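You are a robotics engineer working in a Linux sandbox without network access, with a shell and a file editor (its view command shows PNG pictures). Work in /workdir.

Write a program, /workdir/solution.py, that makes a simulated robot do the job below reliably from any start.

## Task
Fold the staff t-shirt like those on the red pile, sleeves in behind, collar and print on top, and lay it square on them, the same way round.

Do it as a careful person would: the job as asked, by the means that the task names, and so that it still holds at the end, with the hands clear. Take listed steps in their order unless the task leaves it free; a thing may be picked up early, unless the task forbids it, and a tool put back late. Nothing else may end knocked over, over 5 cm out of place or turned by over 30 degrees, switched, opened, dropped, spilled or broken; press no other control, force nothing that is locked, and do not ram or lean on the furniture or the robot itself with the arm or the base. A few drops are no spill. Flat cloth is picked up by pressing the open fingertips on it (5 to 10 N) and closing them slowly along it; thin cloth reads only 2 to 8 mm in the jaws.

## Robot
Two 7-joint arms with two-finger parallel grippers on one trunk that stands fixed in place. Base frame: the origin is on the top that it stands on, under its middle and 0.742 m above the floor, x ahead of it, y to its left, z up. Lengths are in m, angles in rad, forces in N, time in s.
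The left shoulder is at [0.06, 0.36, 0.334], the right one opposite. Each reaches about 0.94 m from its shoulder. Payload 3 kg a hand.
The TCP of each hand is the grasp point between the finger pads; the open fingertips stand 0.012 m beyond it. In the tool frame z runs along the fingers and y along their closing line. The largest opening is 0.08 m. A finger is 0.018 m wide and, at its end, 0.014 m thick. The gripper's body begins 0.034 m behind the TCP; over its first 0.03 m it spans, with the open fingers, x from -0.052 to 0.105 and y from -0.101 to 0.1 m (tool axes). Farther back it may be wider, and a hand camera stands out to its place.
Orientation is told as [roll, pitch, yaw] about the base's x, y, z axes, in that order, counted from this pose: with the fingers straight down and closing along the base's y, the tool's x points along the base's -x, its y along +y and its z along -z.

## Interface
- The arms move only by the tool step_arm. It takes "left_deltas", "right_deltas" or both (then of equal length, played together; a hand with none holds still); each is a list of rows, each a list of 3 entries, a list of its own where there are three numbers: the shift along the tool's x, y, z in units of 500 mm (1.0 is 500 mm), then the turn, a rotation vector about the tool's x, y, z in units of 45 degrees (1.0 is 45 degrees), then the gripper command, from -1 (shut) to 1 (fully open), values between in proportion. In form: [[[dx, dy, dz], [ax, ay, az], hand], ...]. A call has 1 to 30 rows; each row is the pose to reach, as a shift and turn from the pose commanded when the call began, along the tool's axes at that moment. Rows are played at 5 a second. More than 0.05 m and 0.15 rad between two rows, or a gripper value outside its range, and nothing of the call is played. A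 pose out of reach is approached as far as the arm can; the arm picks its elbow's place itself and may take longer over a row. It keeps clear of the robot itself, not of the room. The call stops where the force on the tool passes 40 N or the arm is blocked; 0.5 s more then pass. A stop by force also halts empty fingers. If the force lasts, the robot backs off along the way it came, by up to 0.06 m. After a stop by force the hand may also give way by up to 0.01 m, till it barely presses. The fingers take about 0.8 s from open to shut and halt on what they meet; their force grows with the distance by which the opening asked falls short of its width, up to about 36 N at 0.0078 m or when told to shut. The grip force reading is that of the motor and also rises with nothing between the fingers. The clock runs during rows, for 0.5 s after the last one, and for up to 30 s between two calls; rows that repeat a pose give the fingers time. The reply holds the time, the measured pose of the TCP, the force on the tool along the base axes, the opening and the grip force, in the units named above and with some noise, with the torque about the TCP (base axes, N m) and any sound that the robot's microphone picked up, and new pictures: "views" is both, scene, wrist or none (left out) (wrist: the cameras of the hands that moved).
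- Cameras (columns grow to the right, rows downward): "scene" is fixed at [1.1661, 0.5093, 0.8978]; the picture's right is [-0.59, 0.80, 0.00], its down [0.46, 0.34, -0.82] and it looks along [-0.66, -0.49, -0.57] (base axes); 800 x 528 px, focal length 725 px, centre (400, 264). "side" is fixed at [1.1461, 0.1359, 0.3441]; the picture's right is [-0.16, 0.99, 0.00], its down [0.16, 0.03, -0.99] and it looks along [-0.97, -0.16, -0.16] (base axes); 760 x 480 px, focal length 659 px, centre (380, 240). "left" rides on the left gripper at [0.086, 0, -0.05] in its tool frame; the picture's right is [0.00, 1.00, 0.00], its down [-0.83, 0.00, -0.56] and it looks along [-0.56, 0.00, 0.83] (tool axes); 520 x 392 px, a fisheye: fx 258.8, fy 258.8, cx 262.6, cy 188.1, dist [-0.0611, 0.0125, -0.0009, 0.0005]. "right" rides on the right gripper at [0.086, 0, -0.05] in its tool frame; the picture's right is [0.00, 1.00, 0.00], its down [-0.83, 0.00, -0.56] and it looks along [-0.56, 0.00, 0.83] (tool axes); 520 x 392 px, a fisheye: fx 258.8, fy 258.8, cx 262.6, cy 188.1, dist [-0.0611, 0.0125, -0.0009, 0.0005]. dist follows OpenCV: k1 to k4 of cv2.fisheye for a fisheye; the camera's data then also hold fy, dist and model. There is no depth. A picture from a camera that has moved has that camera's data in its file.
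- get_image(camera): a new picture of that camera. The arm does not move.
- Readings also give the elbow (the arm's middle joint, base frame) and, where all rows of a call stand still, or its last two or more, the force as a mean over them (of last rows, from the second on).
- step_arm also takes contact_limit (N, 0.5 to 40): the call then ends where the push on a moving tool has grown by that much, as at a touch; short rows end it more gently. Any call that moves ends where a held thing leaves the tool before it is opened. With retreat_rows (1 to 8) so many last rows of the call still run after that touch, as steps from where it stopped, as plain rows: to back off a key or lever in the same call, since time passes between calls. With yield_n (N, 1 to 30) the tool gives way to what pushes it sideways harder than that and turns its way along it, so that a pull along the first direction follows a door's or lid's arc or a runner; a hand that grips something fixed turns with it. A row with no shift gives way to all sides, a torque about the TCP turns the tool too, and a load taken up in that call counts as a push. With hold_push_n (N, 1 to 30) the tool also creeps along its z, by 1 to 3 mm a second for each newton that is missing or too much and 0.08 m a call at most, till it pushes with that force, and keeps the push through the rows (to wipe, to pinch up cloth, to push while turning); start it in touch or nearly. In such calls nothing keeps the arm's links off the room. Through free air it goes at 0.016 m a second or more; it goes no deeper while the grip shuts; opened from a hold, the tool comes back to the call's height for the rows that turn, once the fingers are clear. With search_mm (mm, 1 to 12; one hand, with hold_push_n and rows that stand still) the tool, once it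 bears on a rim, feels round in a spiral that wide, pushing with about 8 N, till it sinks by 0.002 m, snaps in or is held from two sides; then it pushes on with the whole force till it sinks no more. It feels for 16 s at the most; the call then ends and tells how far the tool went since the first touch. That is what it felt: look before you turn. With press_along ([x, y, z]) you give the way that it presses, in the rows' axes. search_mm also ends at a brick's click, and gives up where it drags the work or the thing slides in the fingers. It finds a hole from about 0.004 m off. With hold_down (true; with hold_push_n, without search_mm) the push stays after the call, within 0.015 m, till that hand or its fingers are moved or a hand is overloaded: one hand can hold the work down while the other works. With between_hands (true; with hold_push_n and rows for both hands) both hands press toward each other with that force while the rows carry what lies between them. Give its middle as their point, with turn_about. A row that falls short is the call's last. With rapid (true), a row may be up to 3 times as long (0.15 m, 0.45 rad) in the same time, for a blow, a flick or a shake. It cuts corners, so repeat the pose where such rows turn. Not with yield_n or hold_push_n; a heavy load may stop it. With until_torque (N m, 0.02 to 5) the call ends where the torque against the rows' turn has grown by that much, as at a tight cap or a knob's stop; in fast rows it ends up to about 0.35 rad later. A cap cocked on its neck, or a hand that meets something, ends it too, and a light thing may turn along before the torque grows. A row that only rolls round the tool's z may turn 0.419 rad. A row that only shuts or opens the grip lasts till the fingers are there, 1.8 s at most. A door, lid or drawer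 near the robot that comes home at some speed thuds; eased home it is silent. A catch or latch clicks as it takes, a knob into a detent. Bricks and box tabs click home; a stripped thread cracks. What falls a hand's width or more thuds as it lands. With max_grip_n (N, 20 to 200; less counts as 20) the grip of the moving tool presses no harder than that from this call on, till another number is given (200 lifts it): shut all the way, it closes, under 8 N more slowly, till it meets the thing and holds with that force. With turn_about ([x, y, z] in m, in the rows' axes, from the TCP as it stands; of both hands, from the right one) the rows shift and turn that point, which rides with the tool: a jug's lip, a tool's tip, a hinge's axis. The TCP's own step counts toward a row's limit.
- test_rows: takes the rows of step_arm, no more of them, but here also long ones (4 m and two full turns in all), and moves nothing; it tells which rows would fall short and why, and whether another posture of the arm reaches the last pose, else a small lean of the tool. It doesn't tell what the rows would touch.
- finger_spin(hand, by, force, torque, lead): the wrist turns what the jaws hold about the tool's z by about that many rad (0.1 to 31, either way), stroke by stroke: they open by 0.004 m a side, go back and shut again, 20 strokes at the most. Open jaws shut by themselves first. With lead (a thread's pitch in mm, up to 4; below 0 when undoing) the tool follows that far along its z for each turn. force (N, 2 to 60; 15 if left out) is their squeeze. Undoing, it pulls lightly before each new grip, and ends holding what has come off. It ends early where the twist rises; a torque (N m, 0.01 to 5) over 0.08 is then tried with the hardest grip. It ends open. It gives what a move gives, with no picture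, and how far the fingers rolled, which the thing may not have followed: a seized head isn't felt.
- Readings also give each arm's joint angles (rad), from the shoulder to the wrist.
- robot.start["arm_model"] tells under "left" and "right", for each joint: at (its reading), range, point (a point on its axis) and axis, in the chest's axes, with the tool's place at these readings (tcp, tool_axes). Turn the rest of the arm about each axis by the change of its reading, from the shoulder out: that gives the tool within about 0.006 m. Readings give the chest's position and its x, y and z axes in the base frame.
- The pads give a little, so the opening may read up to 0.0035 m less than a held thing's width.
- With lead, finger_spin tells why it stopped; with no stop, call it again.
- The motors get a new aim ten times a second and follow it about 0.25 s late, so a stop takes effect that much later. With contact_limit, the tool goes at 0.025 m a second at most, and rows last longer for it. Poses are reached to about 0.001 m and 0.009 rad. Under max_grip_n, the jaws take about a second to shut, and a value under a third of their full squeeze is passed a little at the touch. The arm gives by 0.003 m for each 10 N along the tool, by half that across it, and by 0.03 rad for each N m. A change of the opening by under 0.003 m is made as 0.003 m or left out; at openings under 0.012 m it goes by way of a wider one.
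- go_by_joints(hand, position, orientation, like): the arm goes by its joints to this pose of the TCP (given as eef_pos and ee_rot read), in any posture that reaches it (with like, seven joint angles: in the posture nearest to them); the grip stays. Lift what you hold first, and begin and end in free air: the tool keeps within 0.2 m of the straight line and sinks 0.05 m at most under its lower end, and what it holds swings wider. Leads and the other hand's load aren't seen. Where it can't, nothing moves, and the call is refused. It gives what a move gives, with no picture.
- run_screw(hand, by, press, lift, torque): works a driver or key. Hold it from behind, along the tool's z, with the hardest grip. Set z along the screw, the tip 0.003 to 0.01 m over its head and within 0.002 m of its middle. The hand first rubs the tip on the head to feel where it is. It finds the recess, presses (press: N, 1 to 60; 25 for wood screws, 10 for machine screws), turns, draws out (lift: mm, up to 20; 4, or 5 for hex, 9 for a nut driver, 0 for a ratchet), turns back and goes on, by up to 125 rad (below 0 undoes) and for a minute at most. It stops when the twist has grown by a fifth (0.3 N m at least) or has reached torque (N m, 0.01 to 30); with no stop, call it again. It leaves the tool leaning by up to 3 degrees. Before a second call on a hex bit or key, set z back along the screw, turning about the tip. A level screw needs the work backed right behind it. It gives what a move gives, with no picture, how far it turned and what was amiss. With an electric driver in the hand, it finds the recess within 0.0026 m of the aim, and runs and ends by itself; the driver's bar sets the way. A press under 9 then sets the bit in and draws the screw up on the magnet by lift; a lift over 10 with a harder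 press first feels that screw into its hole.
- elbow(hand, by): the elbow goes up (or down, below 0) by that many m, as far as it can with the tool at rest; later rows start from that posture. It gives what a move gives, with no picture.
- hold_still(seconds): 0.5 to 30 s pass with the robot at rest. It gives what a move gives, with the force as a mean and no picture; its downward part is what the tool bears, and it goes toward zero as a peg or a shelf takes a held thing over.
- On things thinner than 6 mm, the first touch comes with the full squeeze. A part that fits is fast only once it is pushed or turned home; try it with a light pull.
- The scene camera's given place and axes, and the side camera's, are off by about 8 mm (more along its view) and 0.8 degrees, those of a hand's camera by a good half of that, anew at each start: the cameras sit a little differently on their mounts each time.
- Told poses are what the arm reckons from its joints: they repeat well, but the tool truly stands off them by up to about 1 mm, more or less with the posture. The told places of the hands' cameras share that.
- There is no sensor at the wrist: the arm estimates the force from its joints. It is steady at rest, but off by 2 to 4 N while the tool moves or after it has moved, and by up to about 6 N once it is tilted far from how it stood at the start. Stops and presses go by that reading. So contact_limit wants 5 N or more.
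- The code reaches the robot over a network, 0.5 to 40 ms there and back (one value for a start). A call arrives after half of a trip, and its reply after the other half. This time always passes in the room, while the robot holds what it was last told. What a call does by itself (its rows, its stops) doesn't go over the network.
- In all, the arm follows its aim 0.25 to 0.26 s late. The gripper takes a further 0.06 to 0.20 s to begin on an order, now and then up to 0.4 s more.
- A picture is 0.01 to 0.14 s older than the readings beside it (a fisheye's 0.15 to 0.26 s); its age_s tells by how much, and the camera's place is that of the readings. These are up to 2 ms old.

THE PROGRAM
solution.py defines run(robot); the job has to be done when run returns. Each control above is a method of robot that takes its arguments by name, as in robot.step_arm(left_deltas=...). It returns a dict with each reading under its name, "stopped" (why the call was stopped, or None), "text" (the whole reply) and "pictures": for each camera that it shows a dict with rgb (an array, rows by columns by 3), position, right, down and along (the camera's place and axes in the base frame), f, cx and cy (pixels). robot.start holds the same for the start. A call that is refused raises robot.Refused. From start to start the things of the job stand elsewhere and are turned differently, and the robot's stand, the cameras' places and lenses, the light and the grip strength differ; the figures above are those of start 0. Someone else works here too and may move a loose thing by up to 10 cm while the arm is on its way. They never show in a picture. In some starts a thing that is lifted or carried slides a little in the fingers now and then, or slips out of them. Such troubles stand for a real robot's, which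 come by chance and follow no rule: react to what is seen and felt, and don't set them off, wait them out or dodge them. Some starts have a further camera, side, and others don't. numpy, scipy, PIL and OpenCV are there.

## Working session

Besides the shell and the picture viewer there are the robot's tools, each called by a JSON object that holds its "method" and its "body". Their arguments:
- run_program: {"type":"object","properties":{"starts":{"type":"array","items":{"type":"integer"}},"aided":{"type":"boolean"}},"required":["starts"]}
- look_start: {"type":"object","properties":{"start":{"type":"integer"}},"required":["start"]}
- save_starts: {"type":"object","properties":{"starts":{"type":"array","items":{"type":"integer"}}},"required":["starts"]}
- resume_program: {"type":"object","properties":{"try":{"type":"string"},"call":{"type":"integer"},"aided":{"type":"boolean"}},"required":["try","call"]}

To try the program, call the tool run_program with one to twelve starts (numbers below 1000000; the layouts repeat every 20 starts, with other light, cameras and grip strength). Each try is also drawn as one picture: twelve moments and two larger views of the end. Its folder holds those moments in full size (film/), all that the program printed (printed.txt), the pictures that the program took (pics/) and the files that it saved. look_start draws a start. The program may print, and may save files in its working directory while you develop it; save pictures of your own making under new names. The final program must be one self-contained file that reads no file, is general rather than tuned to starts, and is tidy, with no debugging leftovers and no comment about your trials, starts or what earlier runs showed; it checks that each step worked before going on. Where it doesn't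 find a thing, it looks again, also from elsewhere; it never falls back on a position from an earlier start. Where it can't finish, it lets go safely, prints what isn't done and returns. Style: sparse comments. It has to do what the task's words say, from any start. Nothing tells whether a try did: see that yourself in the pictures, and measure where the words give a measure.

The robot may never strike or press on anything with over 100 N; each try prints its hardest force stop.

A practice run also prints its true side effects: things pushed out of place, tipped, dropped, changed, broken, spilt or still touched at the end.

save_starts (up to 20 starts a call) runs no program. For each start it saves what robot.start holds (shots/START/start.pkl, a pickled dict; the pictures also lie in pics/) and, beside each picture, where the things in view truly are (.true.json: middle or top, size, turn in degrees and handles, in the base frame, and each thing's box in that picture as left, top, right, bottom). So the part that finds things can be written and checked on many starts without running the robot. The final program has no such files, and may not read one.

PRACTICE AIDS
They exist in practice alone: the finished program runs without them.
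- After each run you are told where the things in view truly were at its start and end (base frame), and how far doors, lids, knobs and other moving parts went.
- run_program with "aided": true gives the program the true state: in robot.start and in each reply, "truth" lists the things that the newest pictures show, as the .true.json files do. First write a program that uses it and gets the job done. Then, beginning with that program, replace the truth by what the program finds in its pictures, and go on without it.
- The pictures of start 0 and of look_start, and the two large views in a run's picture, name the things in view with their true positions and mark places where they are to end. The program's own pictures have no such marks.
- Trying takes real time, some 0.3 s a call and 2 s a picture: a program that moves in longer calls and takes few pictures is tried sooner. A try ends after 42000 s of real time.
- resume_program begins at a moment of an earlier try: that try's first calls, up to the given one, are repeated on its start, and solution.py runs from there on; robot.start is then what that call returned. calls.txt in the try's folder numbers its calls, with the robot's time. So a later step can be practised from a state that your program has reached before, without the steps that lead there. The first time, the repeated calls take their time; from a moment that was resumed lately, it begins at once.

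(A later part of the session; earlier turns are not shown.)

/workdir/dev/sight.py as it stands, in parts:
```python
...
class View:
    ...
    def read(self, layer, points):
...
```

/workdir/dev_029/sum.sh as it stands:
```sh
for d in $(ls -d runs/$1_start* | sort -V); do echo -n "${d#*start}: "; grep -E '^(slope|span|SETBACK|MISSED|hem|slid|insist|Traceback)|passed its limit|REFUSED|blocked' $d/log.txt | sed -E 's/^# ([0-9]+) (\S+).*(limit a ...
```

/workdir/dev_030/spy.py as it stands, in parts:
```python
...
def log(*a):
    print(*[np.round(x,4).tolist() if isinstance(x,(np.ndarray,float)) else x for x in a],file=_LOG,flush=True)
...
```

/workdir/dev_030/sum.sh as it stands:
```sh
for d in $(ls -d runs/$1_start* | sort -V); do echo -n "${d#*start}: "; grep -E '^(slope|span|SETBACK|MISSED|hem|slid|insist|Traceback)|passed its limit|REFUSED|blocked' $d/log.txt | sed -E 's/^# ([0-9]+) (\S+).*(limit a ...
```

{"method": "run_program", "body": {"starts": [340,361,303,326,333,314,142,144,147,148,155,158], "aided": true}}

```text
start 340: the program ran to its end; ended at 516 s after 225 calls; force stops 0; side effects: none; picture: runs/036_start340/film.png
truly, at the start (base frame, m): staff t-shirt middle [0.384, 0.086, 0.038], its own corners (two of the hem, then the upper outer ends) [[0.415, -0.004, -0.001], [0.363, 0.092, -0.004], [0.526, 0.038, 0.006], [0.343, 0.004, -0.005]], the middle of its top edge [0.389, 0.2, -0.001], 12% lying open; folded staff t-shirt middle [0.425, -0.239, 0.024], turned 107.0 degrees; folded staff t-shirt middle [0.428, -0.232, 0.004], turned 104.0 degrees
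truly, at the end (base frame, m): staff t-shirt middle [0.442, -0.237, 0.043], its own corners (two of the hem, then the upper outer ends) [[0.332, -0.302, 0.036], [0.339, -0.24, 0.041], [0.398, -0.318, 0.044], [0.366, -0.202, 0.035]], the middle of its top edge [0.266, -0.277, 0.035], 29% lying open; folded staff t-shirt middle [0.425, -0.239, 0.024], turned 107.0 degrees; folded staff t-shirt middle [0.428, -0.232, 0.004], turned 104.0 degrees
Attempt 1: FORCED the shirt sticks out over the pile.

start 361: the program ran to its end; ended at 740 s after 313 calls; force stops 0; side effects: none; picture: runs/036_start361/film.png
truly, at the start (base frame, m): staff t-shirt middle [0.412, -0.075, 0.034], its own corners (two of the hem, then the upper outer ends) [[0.4, 0.018, -0.005], [0.432, -0.086, -0.008], [0.283, 0.0, 0.002], [0.469, -0.004, -0.008]], the middle of its top edge [0.384, -0.187, -0.005], 12% lying open; folded staff t-shirt middle [0.356, -0.392, 0.02], turned 82.0 degrees; folded staff t-shirt middle [0.362, -0.387, 0.0], turned 79.0 degrees
truly, at the end (base frame, m): staff t-shirt middle [0.373, -0.398, 0.042], its own corners (two of the hem, then the upper outer ends) [[0.251, -0.37, 0.035], [0.27, -0.365, 0.031], [0.314, -0.431, 0.045], [0.324, -0.344, 0.031]], the middle of its top edge [0.197, -0.392, 0.031], 27% lying open; folded staff t-shirt middle [0.359, -0.399, 0.02], turned 83.0 degrees
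Attempt 1: FORCED the shirt sticks out over the pile.
Attempt 2: the shirt did not spread out.
Attempt 3: the hem does not lie straight.

start 303: the program ran to its end; ended at 243 s after 106 calls; force stops 0; side effects: none; picture: runs/036_start303/film.png
truly, at the start (base frame, m): staff t-shirt middle [0.396, 0.178, 0.043], its own corners (two of the hem, then the upper outer ends) [[0.373, 0.27, 0.004], [0.417, 0.17, 0.0], [0.259, 0.237, 0.01], [0.444, 0.256, 0.0]], the middle of its top edge [0.382, 0.065, 0.004], 12% lying open; folded staff t-shirt middle [0.344, -0.167, 0.028], turned 89.0 degrees; folded staff t-shirt middle [0.349, -0.161, 0.009], turned 86.0 degrees
truly, at the end (base frame, m): staff t-shirt middle [0.364, -0.171, 0.049], its own corners (two of the hem, then the upper outer ends) [[0.24, -0.179, 0.04], [0.24, -0.128, 0.052], [0.295, -0.22, 0.047], [0.32, -0.106, 0.039]], the middle of its top edge [0.185, -0.154, 0.04], 29% lying open; folded staff t-shirt middle [0.344, -0.167, 0.028], turned 89.0 degrees; folded staff t-shirt middle [0.349, -0.161, 0.009], turned 86.0 degrees

start 326: the program ran to its end; ended at 528 s after 210 calls; force stops 0; side effects: none; picture: runs/036_start326/film.png
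truly, at the start (base frame, m): staff t-shirt middle [0.366, 0.224, 0.039], its own corners (two of the hem, then the upper outer ends) [[0.333, 0.313, 0.0], [0.387, 0.219, -0.003], [0.223, 0.269, 0.007], [0.405, 0.307, -0.004]], the middle of its top edge [0.363, 0.11, 0.0], 12% lying open; folded staff t-shirt middle [0.355, -0.071, 0.025], turned 103.0 degrees; folded staff t-shirt middle [0.359, -0.064, 0.005], turned 100.0 degrees
truly, at the end (base frame, m): staff t-shirt middle [0.41, 0.236, 0.015], its own corners (two of the hem, then the upper outer ends) [[0.274, -0.027, 0.039], [0.519, -0.11, 0.042], [0.321, 0.181, -0.004], [0.248, 0.392, -0.004]], the middle of its top edge [0.38, 0.505, 0.032], 42% lying open
Attempt 1: FORCED the shirt sticks out over the pile.
Attempt 2: the shirt did not spread out.
Attempt 3: the shirt did not spread out.
Attempt 4: the shirt did not spread out.
Not done: the shirt does not lie neatly folded on the pile.

start 333: the program ran to its end; ended at 250 s after 107 calls; force stops 0; side effects: none; picture: runs/036_start333/film.png
truly, at the start (base frame, m): staff t-shirt middle [0.41, 0.085, 0.041], its own corners (two of the hem, then the upper outer ends) [[0.388, 0.177, 0.002], [0.43, 0.077, -0.001], [0.274, 0.146, 0.009], [0.459, 0.162, -0.001]], the middle of its top edge [0.394, -0.028, 0.002], 12% lying open; folded staff t-shirt middle [0.373, -0.202, 0.027], turned 98.0 degrees; folded staff t-shirt middle [0.378, -0.196, 0.008], turned 95.0 degrees
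truly, at the end (base frame, m): staff t-shirt middle [0.384, -0.202, 0.047], its own corners (two of the hem, then the upper outer ends) [[0.259, -0.228, 0.045], [0.267, -0.176, 0.041], [0.333, -0.273, 0.046], [0.306, -0.148, 0.038]], the middle of its top edge [0.209, -0.218, 0.04], 29% lying open; folded staff t-shirt middle [0.373, -0.202, 0.027], turned 98.0 degrees; folded staff t-shirt middle [0.378, -0.196, 0.008], turned 95.0 degrees

start 314: the program ran to its end; ended at 236 s after 103 calls; force stops 0; side effects: none; picture: runs/036_start314/film.png
truly, at the start (base frame, m): staff t-shirt middle [0.43, 0.113, 0.04], its own corners (two of the hem, then the upper outer ends) [[0.424, 0.207, 0.001], [0.448, 0.101, -0.002], [0.306, 0.197, 0.008], [0.492, 0.18, -0.003]], the middle of its top edge [0.394, 0.004, 0.001], 12% lying open; folded staff t-shirt middle [0.341, -0.23, 0.026], turned 102.0 degrees; folded staff t-shirt middle [0.345, -0.223, 0.006], turned 99.0 degrees
truly, at the end (base frame, m): staff t-shirt middle [0.368, -0.227, 0.047], its own corners (two of the hem, then the upper outer ends) [[0.265, -0.234, 0.038], [0.236, -0.22, 0.04], [0.301, -0.278, 0.046], [0.307, -0.177, 0.037]], the middle of its top edge [0.185, -0.266, 0.037], 29% lying open; folded staff t-shirt middle [0.341, -0.23, 0.026], turned 102.0 degrees; folded staff t-shirt middle [0.345, -0.223, 0.006], turned 99.0 degrees

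start 142: the program ran to its end; ended at 389 s after 160 calls; force stops 0; side effects: none; picture: runs/036_start142/film.png
truly, at the start (base frame, m): staff t-shirt middle [0.311, 0.008, 0.035], its own corners (two of the hem, then the upper outer ends) [[0.233, 0.062, -0.004], [0.331, 0.015, -0.007], [0.168, -0.036, 0.003], [0.297, 0.098, -0.007]], the middle of its top edge [0.374, -0.088, -0.004], 12% lying open; folded staff t-shirt middle [0.545, -0.277, 0.021], turned 153.0 degrees; folded staff t-shirt middle [0.542, -0.27, 0.001], turned 150.0 degrees
truly, at the end (base frame, m): staff t-shirt middle [0.559, -0.257, 0.041], its own corners (two of the hem, then the upper outer ends) [[0.507, -0.356, 0.032], [0.447, -0.34, 0.042], [0.572, -0.35, 0.04], [0.48, -0.279, 0.032]], the middle of its top edge [0.472, -0.416, 0.032], 29% lying open; folded staff t-shirt middle [0.545, -0.277, 0.021], turned 153.0 degrees; folded staff t-shirt middle [0.542, -0.27, 0.001], turned 150.0 degrees
Attempt 1: FORCED the halved shirt is not as long as the pile.

start 144: the program ran to its end; ended at 579 s after 250 calls; force stops 0; side effects: none; picture: runs/036_start144/film.png
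truly, at the start (base frame, m): staff t-shirt middle [0.311, -0.072, 0.039], its own corners (two of the hem, then the upper outer ends) [[0.378, -0.138, 0.0], [0.29, -0.076, -0.003], [0.459, -0.052, 0.007], [0.31, -0.163, -0.003]], the middle of its top edge [0.265, 0.033, 0.0], 12% lying open; folded staff t-shirt middle [0.505, -0.331, 0.025], turned 145.0 degrees; folded staff t-shirt middle [0.503, -0.323, 0.005], turned 142.0 degrees
truly, at the end (base frame, m): staff t-shirt middle [0.511, -0.318, 0.045], its own corners (two of the hem, then the upper outer ends) [[0.429, -0.418, 0.036], [0.399, -0.4, 0.037], [0.519, -0.398, 0.044], [0.419, -0.333, 0.036]], the middle of its top edge [0.411, -0.464, 0.036], 28% lying open; folded staff t-shirt middle [0.505, -0.33, 0.025], turned 145.0 degrees; folded staff t-shirt middle [0.503, -0.323, 0.005], turned 142.0 degrees
Attempt 1: FORCED the shirt sticks out over the pile.
Attempt 2: the shirt did not spread out.

start 147: the program ran to its end; ended at 553 s after 209 calls; force stops 1, the hardest at 40 N; side effects: none; picture: runs/036_start147/film.png
truly, at the start (base frame, m): staff t-shirt middle [0.398, -0.067, 0.04], its own corners (two of the hem, then the upper outer ends) [[0.471, -0.126, 0.001], [0.377, -0.073, -0.002], [0.543, -0.032, 0.008], [0.406, -0.158, -0.003]], the middle of its top edge [0.341, 0.033, 0.001], 12% lying open; folded staff t-shirt middle [0.58, -0.358, 0.026], turned 154.0 degrees
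truly, at the end (base frame, m): staff t-shirt middle [0.375, 0.062, 0.043], its own corners (two of the hem, then the upper outer ends) [[0.38, 0.007, -0.002], [0.278, 0.076, -0.002], [0.378, 0.154, 0.03], [0.447, 0.108, 0.001]], the middle of its top edge [0.377, -0.018, 0.081], 10% lying open
Attempt 1: FORCED the shirt sticks out over the pile.
Attempt 2: the shirt did not spread out.
Attempt 3: the shirt did not spread out.
Attempt 4: stopped in row 15 (right hand): the held thing left the tool; the commanded pose is now the measured one.
Not done: the shirt does not lie neatly folded on the pile.

start 148: the program ran to its end; ended at 450 s after 189 calls; force stops 0; side effects: none; picture: runs/036_start148/film.png
truly, at the start (base frame, m): staff t-shirt middle [0.376, 0.064, 0.034], its own corners (two of the hem, then the upper outer ends) [[0.398, -0.028, -0.005], [0.356, 0.072, -0.008], [0.512, 0.002, 0.002], [0.327, -0.013, -0.008]], the middle of its top edge [0.393, 0.177, -0.005], 12% lying open; folded staff t-shirt middle [0.399, -0.299, 0.02], turned 89.0 degrees; folded staff t-shirt middle [0.404, -0.293, 0.0], turned 87.0 degrees
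truly, at the end (base frame, m): staff t-shirt middle [0.357, 0.074, 0.028], its own corners (two of the hem, then the upper outer ends) [[0.376, 0.186, 0.006], [0.304, 0.059, 0.046], [0.393, 0.099, -0.001], [0.374, 0.059, -0.008]], the middle of its top edge [0.335, 0.013, -0.008], 13% lying open
Attempt 1: FORCED the shirt sticks out over the pile.
Attempt 2: the hanging corner was missed.
Attempt 3: the shirt did not spread out.
Attempt 4: a pose was out of reach.
Not done: the shirt does not lie neatly folded on the pile.

start 155: the program ran to its end; ended at 508 s after 224 calls; force stops 0; side effects: none; picture: runs/036_start155/film.png
truly, at the start (base frame, m): staff t-shirt middle [0.374, 0.199, 0.036], its own corners (two of the hem, then the upper outer ends) [[0.345, 0.288, -0.003], [0.395, 0.192, -0.007], [0.233, 0.248, 0.003], [0.417, 0.28, -0.007]], the middle of its top edge [0.368, 0.085, -0.003], 12% lying open; folded staff t-shirt middle [0.329, -0.141, 0.021], turned 117.0 degrees; folded staff t-shirt middle [0.331, -0.133, 0.002], turned 115.0 degrees
truly, at the end (base frame, m): staff t-shirt middle [0.335, -0.139, 0.041], its own corners (two of the hem, then the upper outer ends) [[0.224, -0.216, 0.035], [0.253, -0.165, 0.041], [0.315, -0.215, 0.041], [0.225, -0.134, 0.032]], the middle of its top edge [0.162, -0.201, 0.033], 30% lying open; folded staff t-shirt middle [0.329, -0.141, 0.021], turned 117.0 degrees; folded staff t-shirt middle [0.331, -0.133, 0.002], turned 115.0 degrees
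Attempt 1: FORCED the shirt sticks out over the pile.

start 158: the program ran to its end; ended at 468 s after 196 calls; force stops 0; side effects: none; picture: runs/036_start158/film.png
truly, at the start (base frame, m): staff t-shirt middle [0.444, 0.007, 0.04], its own corners (two of the hem, then the upper outer ends) [[0.387, 0.083, 0.001], [0.466, 0.008, -0.002], [0.294, 0.009, 0.008], [0.459, 0.097, -0.003]], the middle of its top edge [0.474, -0.103, 0.001], 12% lying open; folded staff t-shirt middle [0.515, -0.31, 0.026], turned 128.0 degrees; folded staff t-shirt middle [0.516, -0.301, 0.006], turned 126.0 degrees
truly, at the end (base frame, m): staff t-shirt middle [0.344, 0.079, 0.041], its own corners (two of the hem, then the upper outer ends) [[0.232, 0.074, 0.018], [0.354, 0.02, 0.079], [0.27, 0.096, -0.003], [0.319, 0.125, -0.003]], the middle of its top edge [0.314, 0.001, -0.002], 10% lying open
Attempt 1: FORCED the shirt sticks out over the pile.
Attempt 2: the shirt did not spread out.
Attempt 3: the hanging corner was missed.
Attempt 4: the hanging corner was missed.
Not done: the shirt does not lie neatly folded on the pile.
```

```bash
cd /workdir; sh dev/sum.sh 036 | cut -c1-330; for d in runs/036_start*; do echo -n "${d#*start}: "; grep '^swing' $d/log.txt | tr '\n' ';'; echo; done; python3 dev/t_bulge.py 036 | tail -2; python3 dev/end.py 036 | grep -v H0; python3 dev/fin.py 036 end
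python3 - <<'E'
import re,glob
for d in sorted(glob.glob('/workdir/runs/036_start*')):
    L=open(d+'/log.txt').read(); out=[]
    for m in re.finditer(r'\nmidpat|\ninsist the shirt is not in the middle',L):
        t=eval(re.findall(r'   truth (.*)',L[:m.start()])[-1]); out.append((t['top_z'],t['centre'][2]))
    print(d[-3:],out)
E
```

```text
142: span .697;slope .3974;hem [.056, .236];[.0, .0];[.0084, .0067];.003;
   SB 0 FORCED the halved shirt is not as long as the pile;span .4521;span .7366;slope .3214;hem [.041, .226];[.0, .0];[.0122, .0078];.002;[.0095, .0042];[.007, .015, .0265, .0105];
144: span .7068;slope .4072;hem [.053, .231];[.0, .0];[.0001, .0052];.016;[.008, .011];[.009, .006, .0035, .0175];
   SB 0 FORCED the shirt sticks out over the pile;span .493;span .734;
   SB 1 the shirt did not spread out;span .6425;span .7717;slope .3208;hem [.047, .239];[.0, .0];[.0, .0022];.018;[.0042, .011];[.005, .005, .0045, .0125];
147: slid [.001, .004, -.293] [-.001, .023, 6.63];span .7068;slope .4053;hem [.033, .216];[.0, .0];[.0116, .0072];.008;[.0149, .0019];[.019, .012, .0005, .0215];
   SB 0 FORCED the shirt sticks out over the pile;span .4766;span .7292;
   SB 1 the shirt did not spread out;span .6059;span .7372;
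   SB 2 the shirt did not spread out;!!187 pinch/touch limit at 40 N;span .6121;
   SB 3 stopped in row 15 (right hand): the held thing left the tool; ;slid [-.003, -.0, -.278] [-.003, -.0, -.278];
148: span .7016;!!27 go_by_joints REFUSED;slope .4186;hem [.081, .257];[.0, .0];[.0033, .0031];.005;[.0053, .0];[.014, .014, .0165, .0155];
   SB 0 FORCED the shirt sticks out over the pile;MISSED right;span .4858;
   SB 1 the hanging corner was missed;span .7347;
   SB 2 the shirt did not spread out;span .7294;
   SB 3 a pose was out of reach;
155: span .6986;slope .4039;hem [.041, .229];[.0, .0];[.0009, .008];.007;[.0033, .0146];[.007, .004, .0045, .0235];
   SB 0 FORCED the shirt sticks out over the pile;span .4426;span .7412;slope .3667;hem [.027, .19];[.0, .0];[.0027, .0324];.004;[.0138, .013];[.012, .012, .0115, .0245];
158: slid [.003, .007, -1.09] [.001, .025, 5.204];span .6977;slope .3992;hem [.056, .211];[.0, .0];[.001, .0065];.004;[.0036, .0017];[.013, .021, .0125, .0155];
   SB 0 FORCED the shirt sticks out over the pile;MISSED right;span .4867;span .7478;
   SB 1 the shirt did not spread out;
   SB 2 the hanging corner was missed;
   SB 3 the hanging corner was missed;slid [-.005, .003, -.86] [-.005, .003, -.86];
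303: span .7019;slope .4092;hem [.051, .23];[.0, .0];[.0021, .0029];.014;[.0046, .0055];[.004, .026, .0045, .0095];
314: span .7005;slope .4248;hem [.07, .239];[.0, .0];[.0098, .0047];.007;[.0127, .0089];[.004, .01, .0175, .0115];
326: span .6912;slope .4118;hem [.049, .22];[.0, .0];[.0022, .0046];.022;[.008, .0124];[.004, .004, .0005, .0045];
   SB 0 FORCED the shirt sticks out over the pile;span .4366;span .7412;
   SB 1 the shirt did not spread out;span .5175;span .7465;
   SB 2 the shirt did not spread out;span .6779;
   SB 3 the shirt did not spread out;
333: span .7005;slope .4291;hem [.042, .219];[.0, .0];[.0036, .0161];.006;!!48 go_by_joints REFUSED;[.0125, .006];[.009, .012, .0055, .0225];
340: span .6963;slope .4506;hem [.039, .248];[.0, .0];[.0003, .0026];.006;[.0022, .0029];[.006, .01, .0145, .0045];
   SB 0 FORCED the shirt sticks out over the pile;MISSED right;span .4363;span .7086;slope .4323;hem [.058, .219];[.0, .0];[.0001, .0057];.003;[.0014, .002];[.004, .01, -.0005, .0095];
361: slid [.007, .013, -3.947] [-.004, .06, 12.612];span .6906;slope .4312;hem [.096, .25];[.004, .0];[.0056, .0051];.007;[.0092, .002];[.01, .016, .0075, .0045];
   SB 0 FORCED the shirt sticks out over the pile;MISSED right;span .4785;span .7338;
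   SB 1 the shirt did not spread out;span .7367;slope .3876;hem [nan, nan];[.025, .025];
   SB 2 the hem does not lie straight;span .4583;span .7371;slope .374;hem [.08, .215];[.0, .0];[.0141, .0113];.014;[.0161, .0033];[.009, .003, .0005, .0135];slid [.002, -.005, 2.043] [.002, -.005, 2.043];
142: swing left 1 0.0626;swing left 2 -0.0387;
144: swing left 1 0.0719;swing left 2 0.0178;swing right 2 -0.017;
147: swing left 1 0.0749;swing left 2 0.0234;swing right 2 0.0077;
148: swing left 1 0.0742;swing left 2 -0.0694;swing left 2 -0.0671;
155: swing left 1 0.0579;swing left 2 0.0082;
158: swing left 1 0.0697;swing left 2 -0.0352;
303: swing left 1 0.0606;
314: swing left 1 0.0625;
326: swing left 1 0.0515;swing left 2 -0.0032;swing right 2 0.035;swing left 2 0.0279;
333: swing left 1 0.0566;
340: swing left 1 0.0551;swing left 1 0.0512;
361: swing left 1 0.0661;swing left 2 -0.0641;swing left 2 -0.0153;swing left 2 -0.059;
36:142.1 b19/4 S303/7 [1.0]; 36:361.3 b69/8 S66/8 [0.9]; 36:361.2 b95/4 S359/8 [0.6]; 36:326.1 b107/2 S330/7 [2.5]; 36:155.1 b122/8 S71/6 [1.0]; 36:340.1 b167/7 S219/4 [1.0]; 36:340.0 b173/7 S165/12 [0.6]; 36:158.0 b191/7 S190/12 [0.7]; 36:147.0 b198/8 S182/13 [0.9]; 36:314.0 b201/6 S200/12 [0.5]; 36:144.0 b203/7 S205/13 [1.1]; 36:361.0 b208/7 S199/12 [0.5]; 36:142.0 b210/6 S194/8 [0.8]; 36:148.0 b210/7 S182/12 [0.6]; 36:333.0 b221/6 S214/12 [0.7]; 36:303.0 b245/8 S225/13 [0.9]; 36:326.0 b252/7 S233/13 [1.1]; 36:155.0 b257/9 S255/10 [0.9]

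142 (-15.3, 13.7,1.4) (-14.8,-14.2,0.1) ( 18.3,-13.3,1.8) ( 17.9, 12.9,1.7) N (-15.7,  0.2,0.1) C (  2.4, -0.3,1.0) top 2.9
144 (-15.3, 14.5,1.6) (-15.7,-14.0,0.1) ( 16.7,-12.2,1.8) ( 18.7, 12.0,0.7) N (-16.7,  0.4,0.1) C (  1.3,  0.3,1.1) top 4.1
147 (-14.4, 14.4,0.9) (-16.1,-13.9,1.4) ( 15.2,-12.9,1.7) ( 17.7, 12.9,1.9) N (-17.0,  0.1,0.1) C (  1.4,  0.4,1.0) top 4.1
148 (-14.7,-12.9,0.1) ( 18.7,-10.7,2.2) ( 18.6, 12.1,1.6) (-15.3, 13.9,0.3) N (-15.2,  0.4,0.2) C (  2.2,  0.1,1.1) top 4.1
155 (-15.4, 13.1,1.7) (-16.5,-12.8,2.2) ( 17.7,-10.6,1.3) ( 18.2, 12.6,2.3) N (-16.4,  0.2,0.2) C (  1.8,  0.2,1.1) top 3.9
158 (-14.0, 14.2,0.7) (-14.9,-14.1,1.1) ( 16.1,-13.8,1.2) ( 18.7, 12.2,1.8) N (-16.0,  0.0,0.1) C (  1.9, -0.1,1.0) top 3.7
303 (-15.5,-13.1,1.0) ( 15.5,-15.5,2.3) ( 18.7, 12.1,0.3) (-14.6, 14.3,-0.0) N (-15.9,  1.0,0.2) C (  2.0, -0.4,1.1) top 4.0
314 (-14.7, 13.7,0.5) (-15.4,-13.6,1.6) ( 18.3,-12.3,1.7) ( 18.9, 11.6,1.5) N (-16.0, -0.3,0.1) C (  2.7, -0.3,1.1) top 3.6
326 (-15.7,-13.3,1.0) ( 16.2,-12.9,1.8) ( 18.1, 12.1,1.8) (-14.7, 13.9,0.9) N (-15.5, -0.4,0.1) C (  1.6,  0.1,1.0) top 3.5
333 (-17.3,-12.9,1.2) ( 16.0,-13.4,2.2) ( 18.2, 11.3,0.9) (-15.1, 14.6,-0.1) N (-16.5,  0.7,0.3) C (  1.1, -0.2,1.0) top 4.3
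340 (-14.4, 13.6,0.7) (-15.2,-13.5,1.0) ( 17.7,-12.9,0.8) ( 18.5, 12.7,1.3) N (-15.7,  0.8,0.1) C (  2.5, -0.1,1.0) top 3.3
361 (-14.2, 13.8,0.1) (-14.5,-14.1,0.3) ( 18.3,-12.4,3.7) ( 17.9, 12.6,1.1) N (-15.4,  1.1,0.1) C (  1.9, -0.3,1.1) top 4.5
142 [(0.071, 0.043), (0.06, 0.041), (0.06, 0.041)]
144 [(0.086, 0.048), (0.076, 0.046), (0.076, 0.046), (0.086, 0.049), (0.069, 0.046), (0.069, 0.045)]
147 [(0.085, 0.049), (0.077, 0.047), (0.077, 0.046)]
148 [(0.092, 0.045), (0.071, 0.042), (0.071, 0.041)]
155 [(0.081, 0.045), (0.069, 0.043), (0.07, 0.042), (0.072, 0.044), (0.063, 0.041), (0.063, 0.041)]
158 [(0.085, 0.049), (0.073, 0.047), (0.073, 0.046)]
303 [(0.086, 0.051), (0.078, 0.049), (0.078, 0.049)]
314 [(0.08, 0.049), (0.072, 0.047), (0.072, 0.047)]
326 [(0.081, 0.048), (0.07, 0.046), (0.07, 0.045)]
333 [(0.084, 0.049), (0.079, 0.048), (0.08, 0.047)]
340 [(0.082, 0.046), (0.067, 0.044), (0.067, 0.044), (0.072, 0.045), (0.065, 0.044), (0.065, 0.043)]
361 [(0.093, 0.043), (0.075, 0.041), (0.075, 0.041), (0.073, 0.045), (0.067, 0.043), (0.064, 0.042)]
```

View /workdir/v/a.jpg

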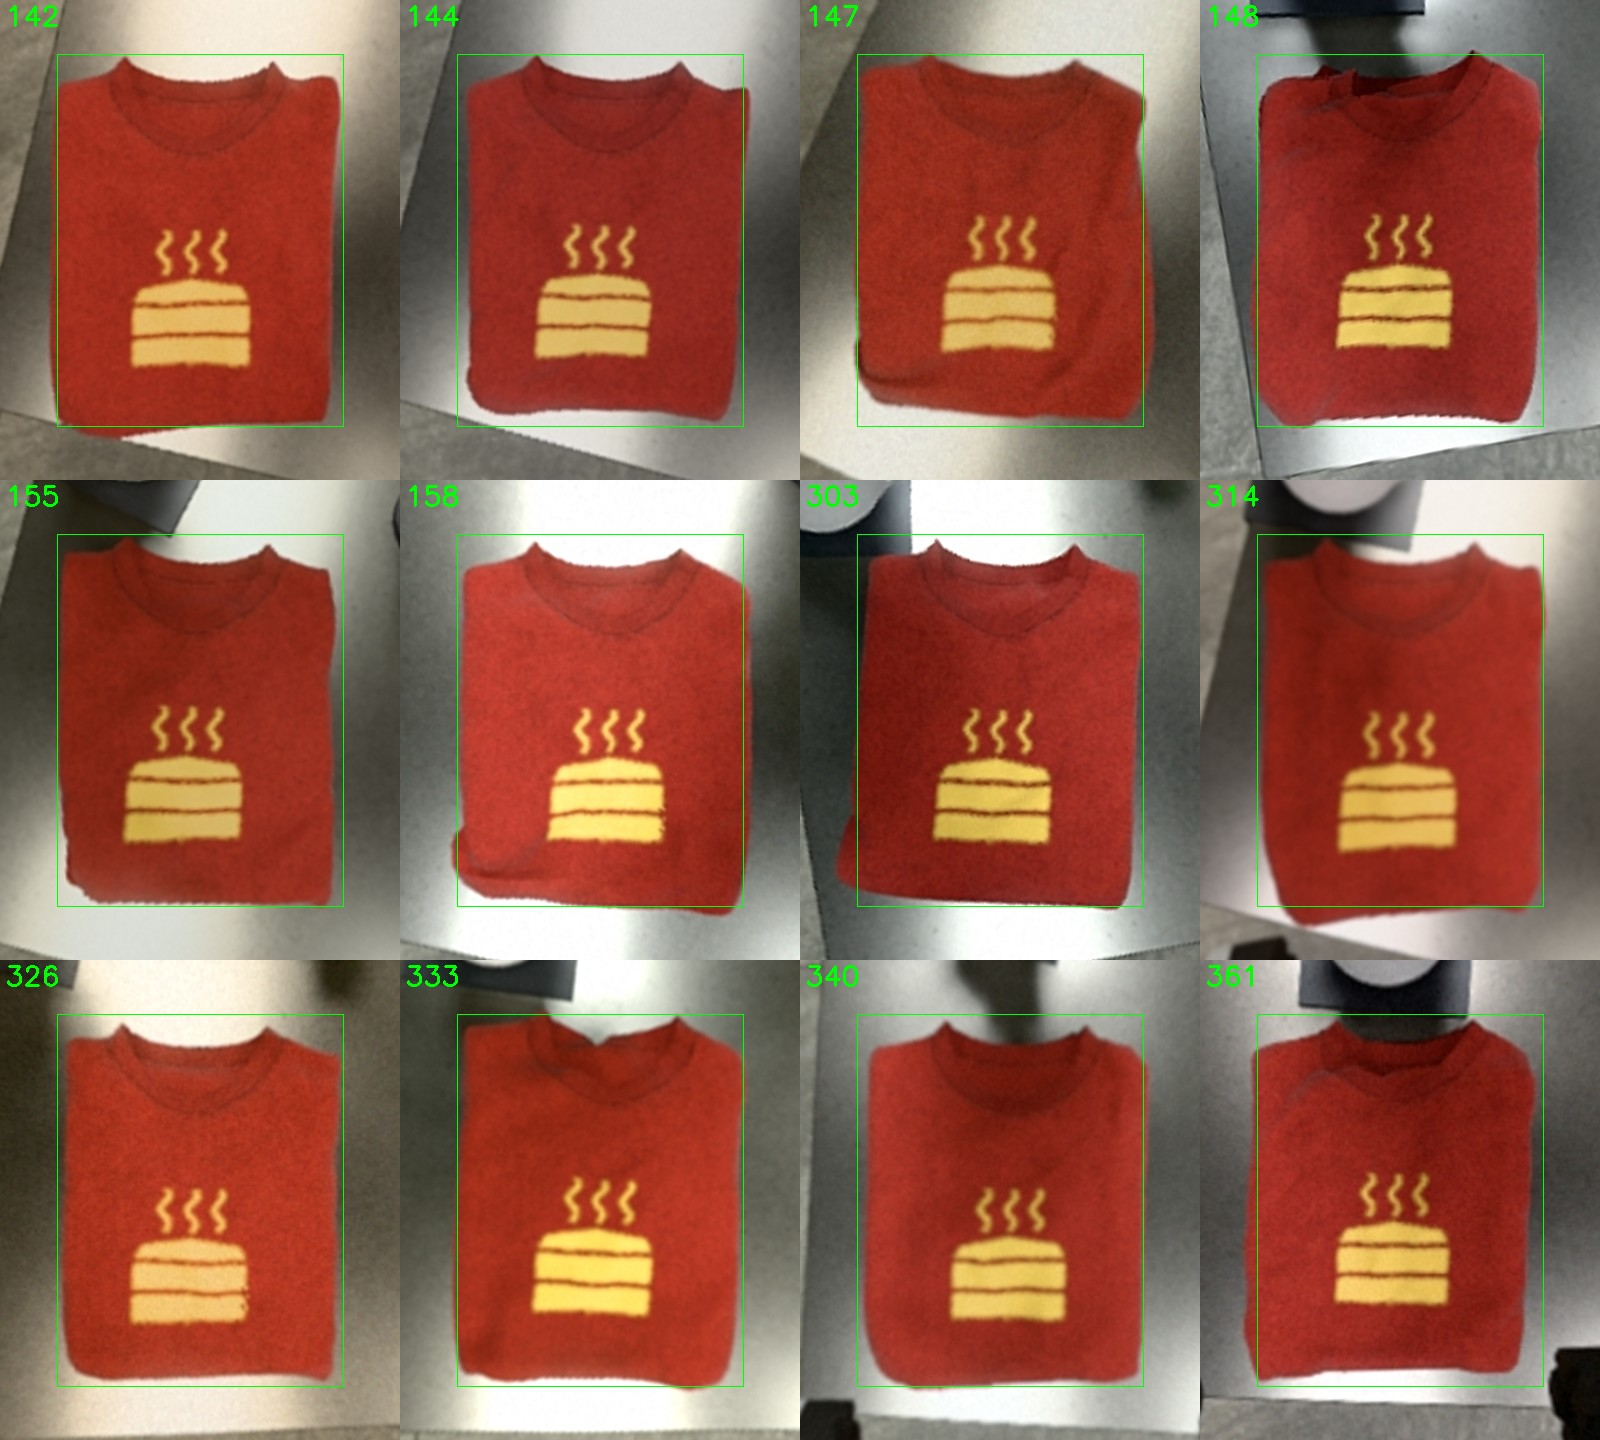

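```bash
cd /workdir
for s in 148 158; do echo == $s; awk '/SETBACK 0/{f=1} f' runs/036_start$s/log.txt | grep -vE '^   (state|truth|pile)' | grep -E 'take_lowest|corner|SETBACK|span|reach|pinch' | cut -c1-150 | head -60; done
```

```text
== 148
SETBACK 0 FORCED the shirt sticks out over the pile
# 112 pinch_chest/look t 259.2 l[0.361, 0.69, 0.357] w0.0798 r[0.36, -0.69, 0.359] w0.08   
pinch {'right': ([0.453, -0.388, 0.029], 1.55, 0.0, 0.0, 0.0)}
# 113 pinch_chest/pinch t 261.0 r[0.453, -0.388, 0.178] w0.08   
# 114 pinch_chest/pinch t 262.4 r[0.452, -0.389, 0.07] w0.064   
# 115 pinch/touch t 264.2 r[0.452, -0.388, 0.054] w0.064  stopped in row 7 (right hand): the force on the tool changed by as much as was asked; the co
# 116 pinch/press_and_shut t 267.8 r[0.452, -0.388, 0.05] w0.0038 ['scene', 'right']  
# 117 pinch/set_jaws t 270.5 r[0.453, -0.387, 0.054] w0.0726   
# 118 pinch/press_and_shut t 274.3 r[0.454, -0.387, 0.05] w0.0037 ['scene', 'right']  
# 121 take_lowest/photograph t 283.4 l[0.389, 0.23, 0.321] w0.0798 ['scene', 'left']  
# 122 take_lowest/photograph t 285.7 l[0.577, 0.122, 0.322] w0.0798 ['scene', 'left']  
# 123 take_lowest/photograph t 287.3 l[0.497, 0.201, 0.322] w0.0798 ['scene', 'left']  
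corner None None
# 124 take_diagonal/take_lowest t 289.2 r[0.384, 0.002, 0.836] w0.0035   
# 125 take_lowest/photograph t 290.8 l[0.389, 0.231, 0.322] w0.0798 ['scene', 'left']  
# 126 take_lowest/photograph t 293.0 l[0.577, 0.122, 0.322] w0.0798 ['scene', 'left']  
# 127 take_lowest/photograph t 294.6 l[0.496, 0.2, 0.322] w0.0798 ['scene', 'left']  
corner [0.4448, -0.0219, 0.335] [-0.0552, 0.0038, 0.0]
# 128 take_diagonal/take_lowest t 296.9 l[0.442, -0.029, 0.355] w0.0798   
# 129 take_lowest/set_jaws t 299.1 l[0.442, -0.029, 0.355] w0.0026 ['scene', 'left']  
span 0.4858
# 134 take_lowest/photograph t 313.8 r[0.389, -0.23, 0.322] w0.08 ['scene', 'right']  
# 135 take_lowest/photograph t 315.9 r[0.577, -0.122, 0.32] w0.08 ['scene', 'right']  
# 136 take_lowest/photograph t 317.5 r[0.496, -0.2, 0.321] w0.08 ['scene', 'right']  
corner [0.4022, -0.0583, 0.285] [-0.0507, 0.1134, 0.0]
# 137 take_diagonal/take_lowest t 319.6 r[0.4, -0.051, 0.305] w0.08   
# 138 take_lowest/set_jaws t 320.9 r[0.4, -0.051, 0.305] w0.0 ['scene', 'right']  
# 139 take_diagonal/take_lowest t 323.3 r[0.458, -0.153, 0.305] w0.0795   
# 140 take_diagonal/take_lowest t 325.4 r[0.396, -0.053, 0.305] w0.0795   
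# 141 take_lowest/set_jaws t 327.0 r[0.396, -0.053, 0.305] w0.0 ['scene', 'right']  
# 142 take_diagonal/take_lowest t 329.5 r[0.497, -0.116, 0.305] w0.0795   
# 143 take_diagonal/take_lowest t 332.1 r[0.403, -0.049, 0.305] w0.0795   
# 144 take_lowest/set_jaws t 333.4 r[0.403, -0.05, 0.305] w0.0 ['scene', 'right']  
# 145 take_diagonal/take_lowest t 335.6 r[0.407, -0.167, 0.305] w0.08   
SETBACK 1 the hanging corner was missed
# 149 take_lowest/photograph t 344.6 r[0.388, -0.23, 0.322] w0.08 ['scene', 'right']  
# 150 take_lowest/photograph t 346.7 r[0.577, -0.122, 0.321] w0.08 ['scene', 'right']  
# 151 take_lowest/photograph t 348.3 r[0.496, -0.2, 0.322] w0.08 ['scene', 'right']  
corner [0.3141, -0.0326, 0.285] [0.0349, 0.0862, 0.0]
# 152 take_diagonal/take_lowest t 350.6 r[0.311, -0.025, 0.305] w0.08   
# 153 take_lowest/set_jaws t 353.3 r[0.311, -0.025, 0.305] w0.0038 ['scene', 'right']  
span 0.7347
# 156 spread/raise_elbows t 363.0 l[0.266, 0.506, 0.297] w0.0026   ['left hand out of reach, approached as far as the arm can: row 1']
# 157 spread/raise_elbows t 364.5 r[0.096, -0.132, 0.659] w0.0038   ['right hand out of reach, approached as far as the arm can: row 1']
# 161 look/photograph t 375.1 r[0.349, 0.197, 0.399] w0.08 ['scene', 'right']  ['right hand out of reach, approached as far as the arm can: row 10 (ro
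# 162 look/photograph t 376.7 r[0.347, 0.198, 0.4] w0.08 ['scene', 'right']  ['right hand out of reach, approached as far as the arm can: row 1 (row 1
# 163 look/photograph t 377.5 r[0.347, 0.198, 0.4] w0.08 ['scene', 'right']  ['right hand out of reach, approached as far as the arm can: row 1 (row 1
SETBACK 2 the shirt did not spread out
# 166 look/raise_elbows t 383.7 r[0.358, -0.69, 0.359] w0.08   ['right hand out of reach, approached as far as the arm can: row 1']
# 168 take_lowest/photograph t 392.4 r[0.387, -0.231, 0.325] w0.08 ['scene', 'right']  
# 169 take_lowest/photograph t 395.1 r[0.575, -0.123, 0.325] w0.08 ['scene', 'right']  
# 170 take_lowest/photograph t 396.7 r[0.495, -0.2, 0.325] w0.08 ['scene', 'right']  
corner [0.3098, 0.0083, 0.29] [0.0544, 0.0412, 0.0]
# 171 take_diagonal/take_lowest t 399.0 r[0.305, 0.015, 0.314] w0.08   
# 172 take_lowest/set_jaws t 404.6 r[0.305, 0.015, 0.314] w0.0045 ['scene', 'right']  
span 0.7294
# 175 spread/raise_elbows t 414.5 l[0.266, 0.506, 0.297] w0.0024   ['left hand out of reach, approached as far as the arm can: row 1']
# 179 look/photograph t 424.4 r[0.358, 0.164, 0.39] w0.0798 ['scene', 'right']  ['right hand out of reach, approached as far as the arm can: row 10 (r
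# 180 look/photograph t 425.2 r[0.358, 0.163, 0.39] w0.0798 ['scene', 'right']  ['right hand out of reach, approached as far as the arm can: row 1 (ro
# 181 look/photograph t 426.0 r[0.358, 0.163, 0.39] w0.0798 ['scene', 'right']  ['right hand out of reach, approached as far as the arm can: row 1 (ro
== 158
SETBACK 0 FORCED the shirt sticks out over the pile
# 110 pinch_chest/look t 258.9 l[0.358, 0.689, 0.357] w0.0799 r[0.356, -0.69, 0.357] w0.0799   
pinch {'right': ([0.602, -0.314, 0.035], 2.32, 0.0, 0.0, 0.0)}
# 111 pinch_chest/pinch t 262.4 r[0.601, -0.313, 0.182] w0.0799   
# 112 pinch_chest/pinch t 263.8 r[0.601, -0.314, 0.075] w0.064   
# 113 pinch/touch t 265.5 r[0.602, -0.314, 0.062] w0.0638  stopped in row 6 (right hand): the force on the tool changed by as much as was asked; the c
# 114 pinch/press_and_shut t 269.7 r[0.603, -0.314, 0.058] w0.0039 ['scene', 'right']  
# 115 pinch/set_jaws t 272.4 r[0.603, -0.314, 0.062] w0.0739   
# 116 pinch/press_and_shut t 276.1 r[0.605, -0.313, 0.058] w0.0039 ['scene', 'right']  
# 119 take_lowest/photograph t 284.5 l[0.386, 0.23, 0.322] w0.0799 ['scene', 'left']  
# 120 take_lowest/photograph t 286.9 l[0.575, 0.123, 0.321] w0.0799 ['scene', 'left']  
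# 121 take_lowest/photograph t 288.5 l[0.494, 0.2, 0.322] w0.0799 ['scene', 'left']  
corner None None
# 122 take_diagonal/take_lowest t 291.0 r[0.383, 0.004, 0.836] w0.0036   
# 123 take_lowest/photograph t 292.8 l[0.387, 0.231, 0.322] w0.0799 ['scene', 'left']  
# 124 take_lowest/photograph t 295.4 l[0.575, 0.122, 0.321] w0.0799 ['scene', 'left']  
# 125 take_lowest/photograph t 297.1 l[0.494, 0.2, 0.321] w0.0799 ['scene', 'left']  
corner [0.4047, -0.0087, 0.33] [-0.011, 0.0011, 0.0]
# 126 take_diagonal/take_lowest t 299.2 l[0.401, -0.016, 0.349] w0.0799   
# 127 take_lowest/set_jaws t 300.7 l[0.401, -0.016, 0.349] w0.0027 ['scene', 'left']  
span 0.4867
# 132 take_lowest/photograph t 316.2 r[0.389, -0.23, 0.322] w0.0799 ['scene', 'right']  
# 133 take_lowest/photograph t 318.3 r[0.577, -0.121, 0.321] w0.0799 ['scene', 'right']  
# 134 take_lowest/photograph t 319.9 r[0.496, -0.199, 0.322] w0.0799 ['scene', 'right']  
corner [0.3773, -0.0513, 0.27] [-0.006, 0.0917, 0.0]
# 135 take_diagonal/take_lowest t 322.1 r[0.374, -0.043, 0.29] w0.0799   
# 136 take_lowest/set_jaws t 323.6 r[0.374, -0.043, 0.29] w0.0025 ['scene', 'right']  
span 0.7478
# 139 spread/raise_elbows t 332.6 l[0.267, 0.226, 0.302] w0.0027   ['left hand out of reach, approached as far as the arm can: row 1']
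SETBACK 1 the shirt did not spread out
pinch {'left': ([0.488, 0.167, -0.005], -2.0, 0.0, 0.0, 0.0)}
# 148 pinch_tip/pinch t 356.4 l[0.487, 0.167, 0.141] w0.0795   
# 149 pinch_tip/pinch t 357.7 l[0.487, 0.168, 0.032] w0.0595   
# 150 pinch/touch t 359.6 l[0.488, 0.167, 0.016] w0.0595  stopped in row 7 (left hand): the force on the tool changed by as much as was asked; the com
# 151 pinch/set_jaws t 361.7 l[0.488, 0.167, 0.017] w0.0083 ['scene', 'left']  
# 154 take_lowest/photograph t 371.1 r[0.388, -0.23, 0.321] w0.0799 ['scene', 'right']  
# 155 take_lowest/photograph t 373.6 r[0.576, -0.121, 0.318] w0.0799 ['scene', 'right']  
# 156 take_lowest/photograph t 375.3 r[0.496, -0.198, 0.319] w0.0799 ['scene', 'right']  
corner [0.4406, -0.0722, 0.33] [-0.0381, 0.094, 0.0]
# 157 take_diagonal/take_lowest t 377.4 r[0.437, -0.064, 0.347] w0.0799   
# 158 take_lowest/set_jaws t 378.7 r[0.436, -0.064, 0.347] w0.0 ['scene', 'right']  
# 159 take_diagonal/take_lowest t 381.0 r[0.496, -0.166, 0.348] w0.0795   
# 160 take_diagonal/take_lowest t 383.1 r[0.434, -0.067, 0.347] w0.0795   
# 161 take_lowest/set_jaws t 384.6 r[0.434, -0.067, 0.347] w0.0 ['scene', 'right']  
# 162 take_diagonal/take_lowest t 386.8 r[0.534, -0.129, 0.347] w0.0799   
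# 163 take_diagonal/take_lowest t 389.3 r[0.44, -0.063, 0.347] w0.0799   
# 164 take_lowest/set_jaws t 390.6 r[0.44, -0.063, 0.347] w0.0 ['scene', 'right']  
# 165 take_diagonal/take_lowest t 392.8 r[0.444, -0.181, 0.348] w0.0797   
SETBACK 2 the hanging corner was missed
# 169 take_lowest/photograph t 401.5 r[0.388, -0.23, 0.32] w0.0797 ['scene', 'right']  
# 170 take_lowest/photograph t 403.6 r[0.575, -0.121, 0.318] w0.0797 ['scene', 'right']  
# 171 take_lowest/photograph t 405.2 r[0.495, -0.199, 0.319] w0.0797 ['scene', 'right']  
corner [0.4374, -0.072, 0.335] [-0.0393, 0.095, 0.0]
# 172 take_diagonal/take_lowest t 407.3 r[0.433, -0.064, 0.352] w0.0797   
# 173 take_lowest/set_jaws t 408.6 r[0.433, -0.064, 0.352] w0.0 ['scene', 'right']  
# 174 take_diagonal/take_lowest t 411.5 r[0.492, -0.164, 0.353] w0.0797   
# 175 take_diagonal/take_lowest t 413.6 r[0.431, -0.066, 0.352] w0.0797   
# 176 take_lowest/set_jaws t 415.2 r[0.431, -0.066, 0.352] w0.0 ['scene', 'right']  
# 177 take_diagonal/take_lowest t 417.3 r[0.53, -0.128, 0.352] w0.0799   
# 178 take_diagonal/take_lowest t 420.6 r[0.438, -0.063, 0.352] w0.0799   
```

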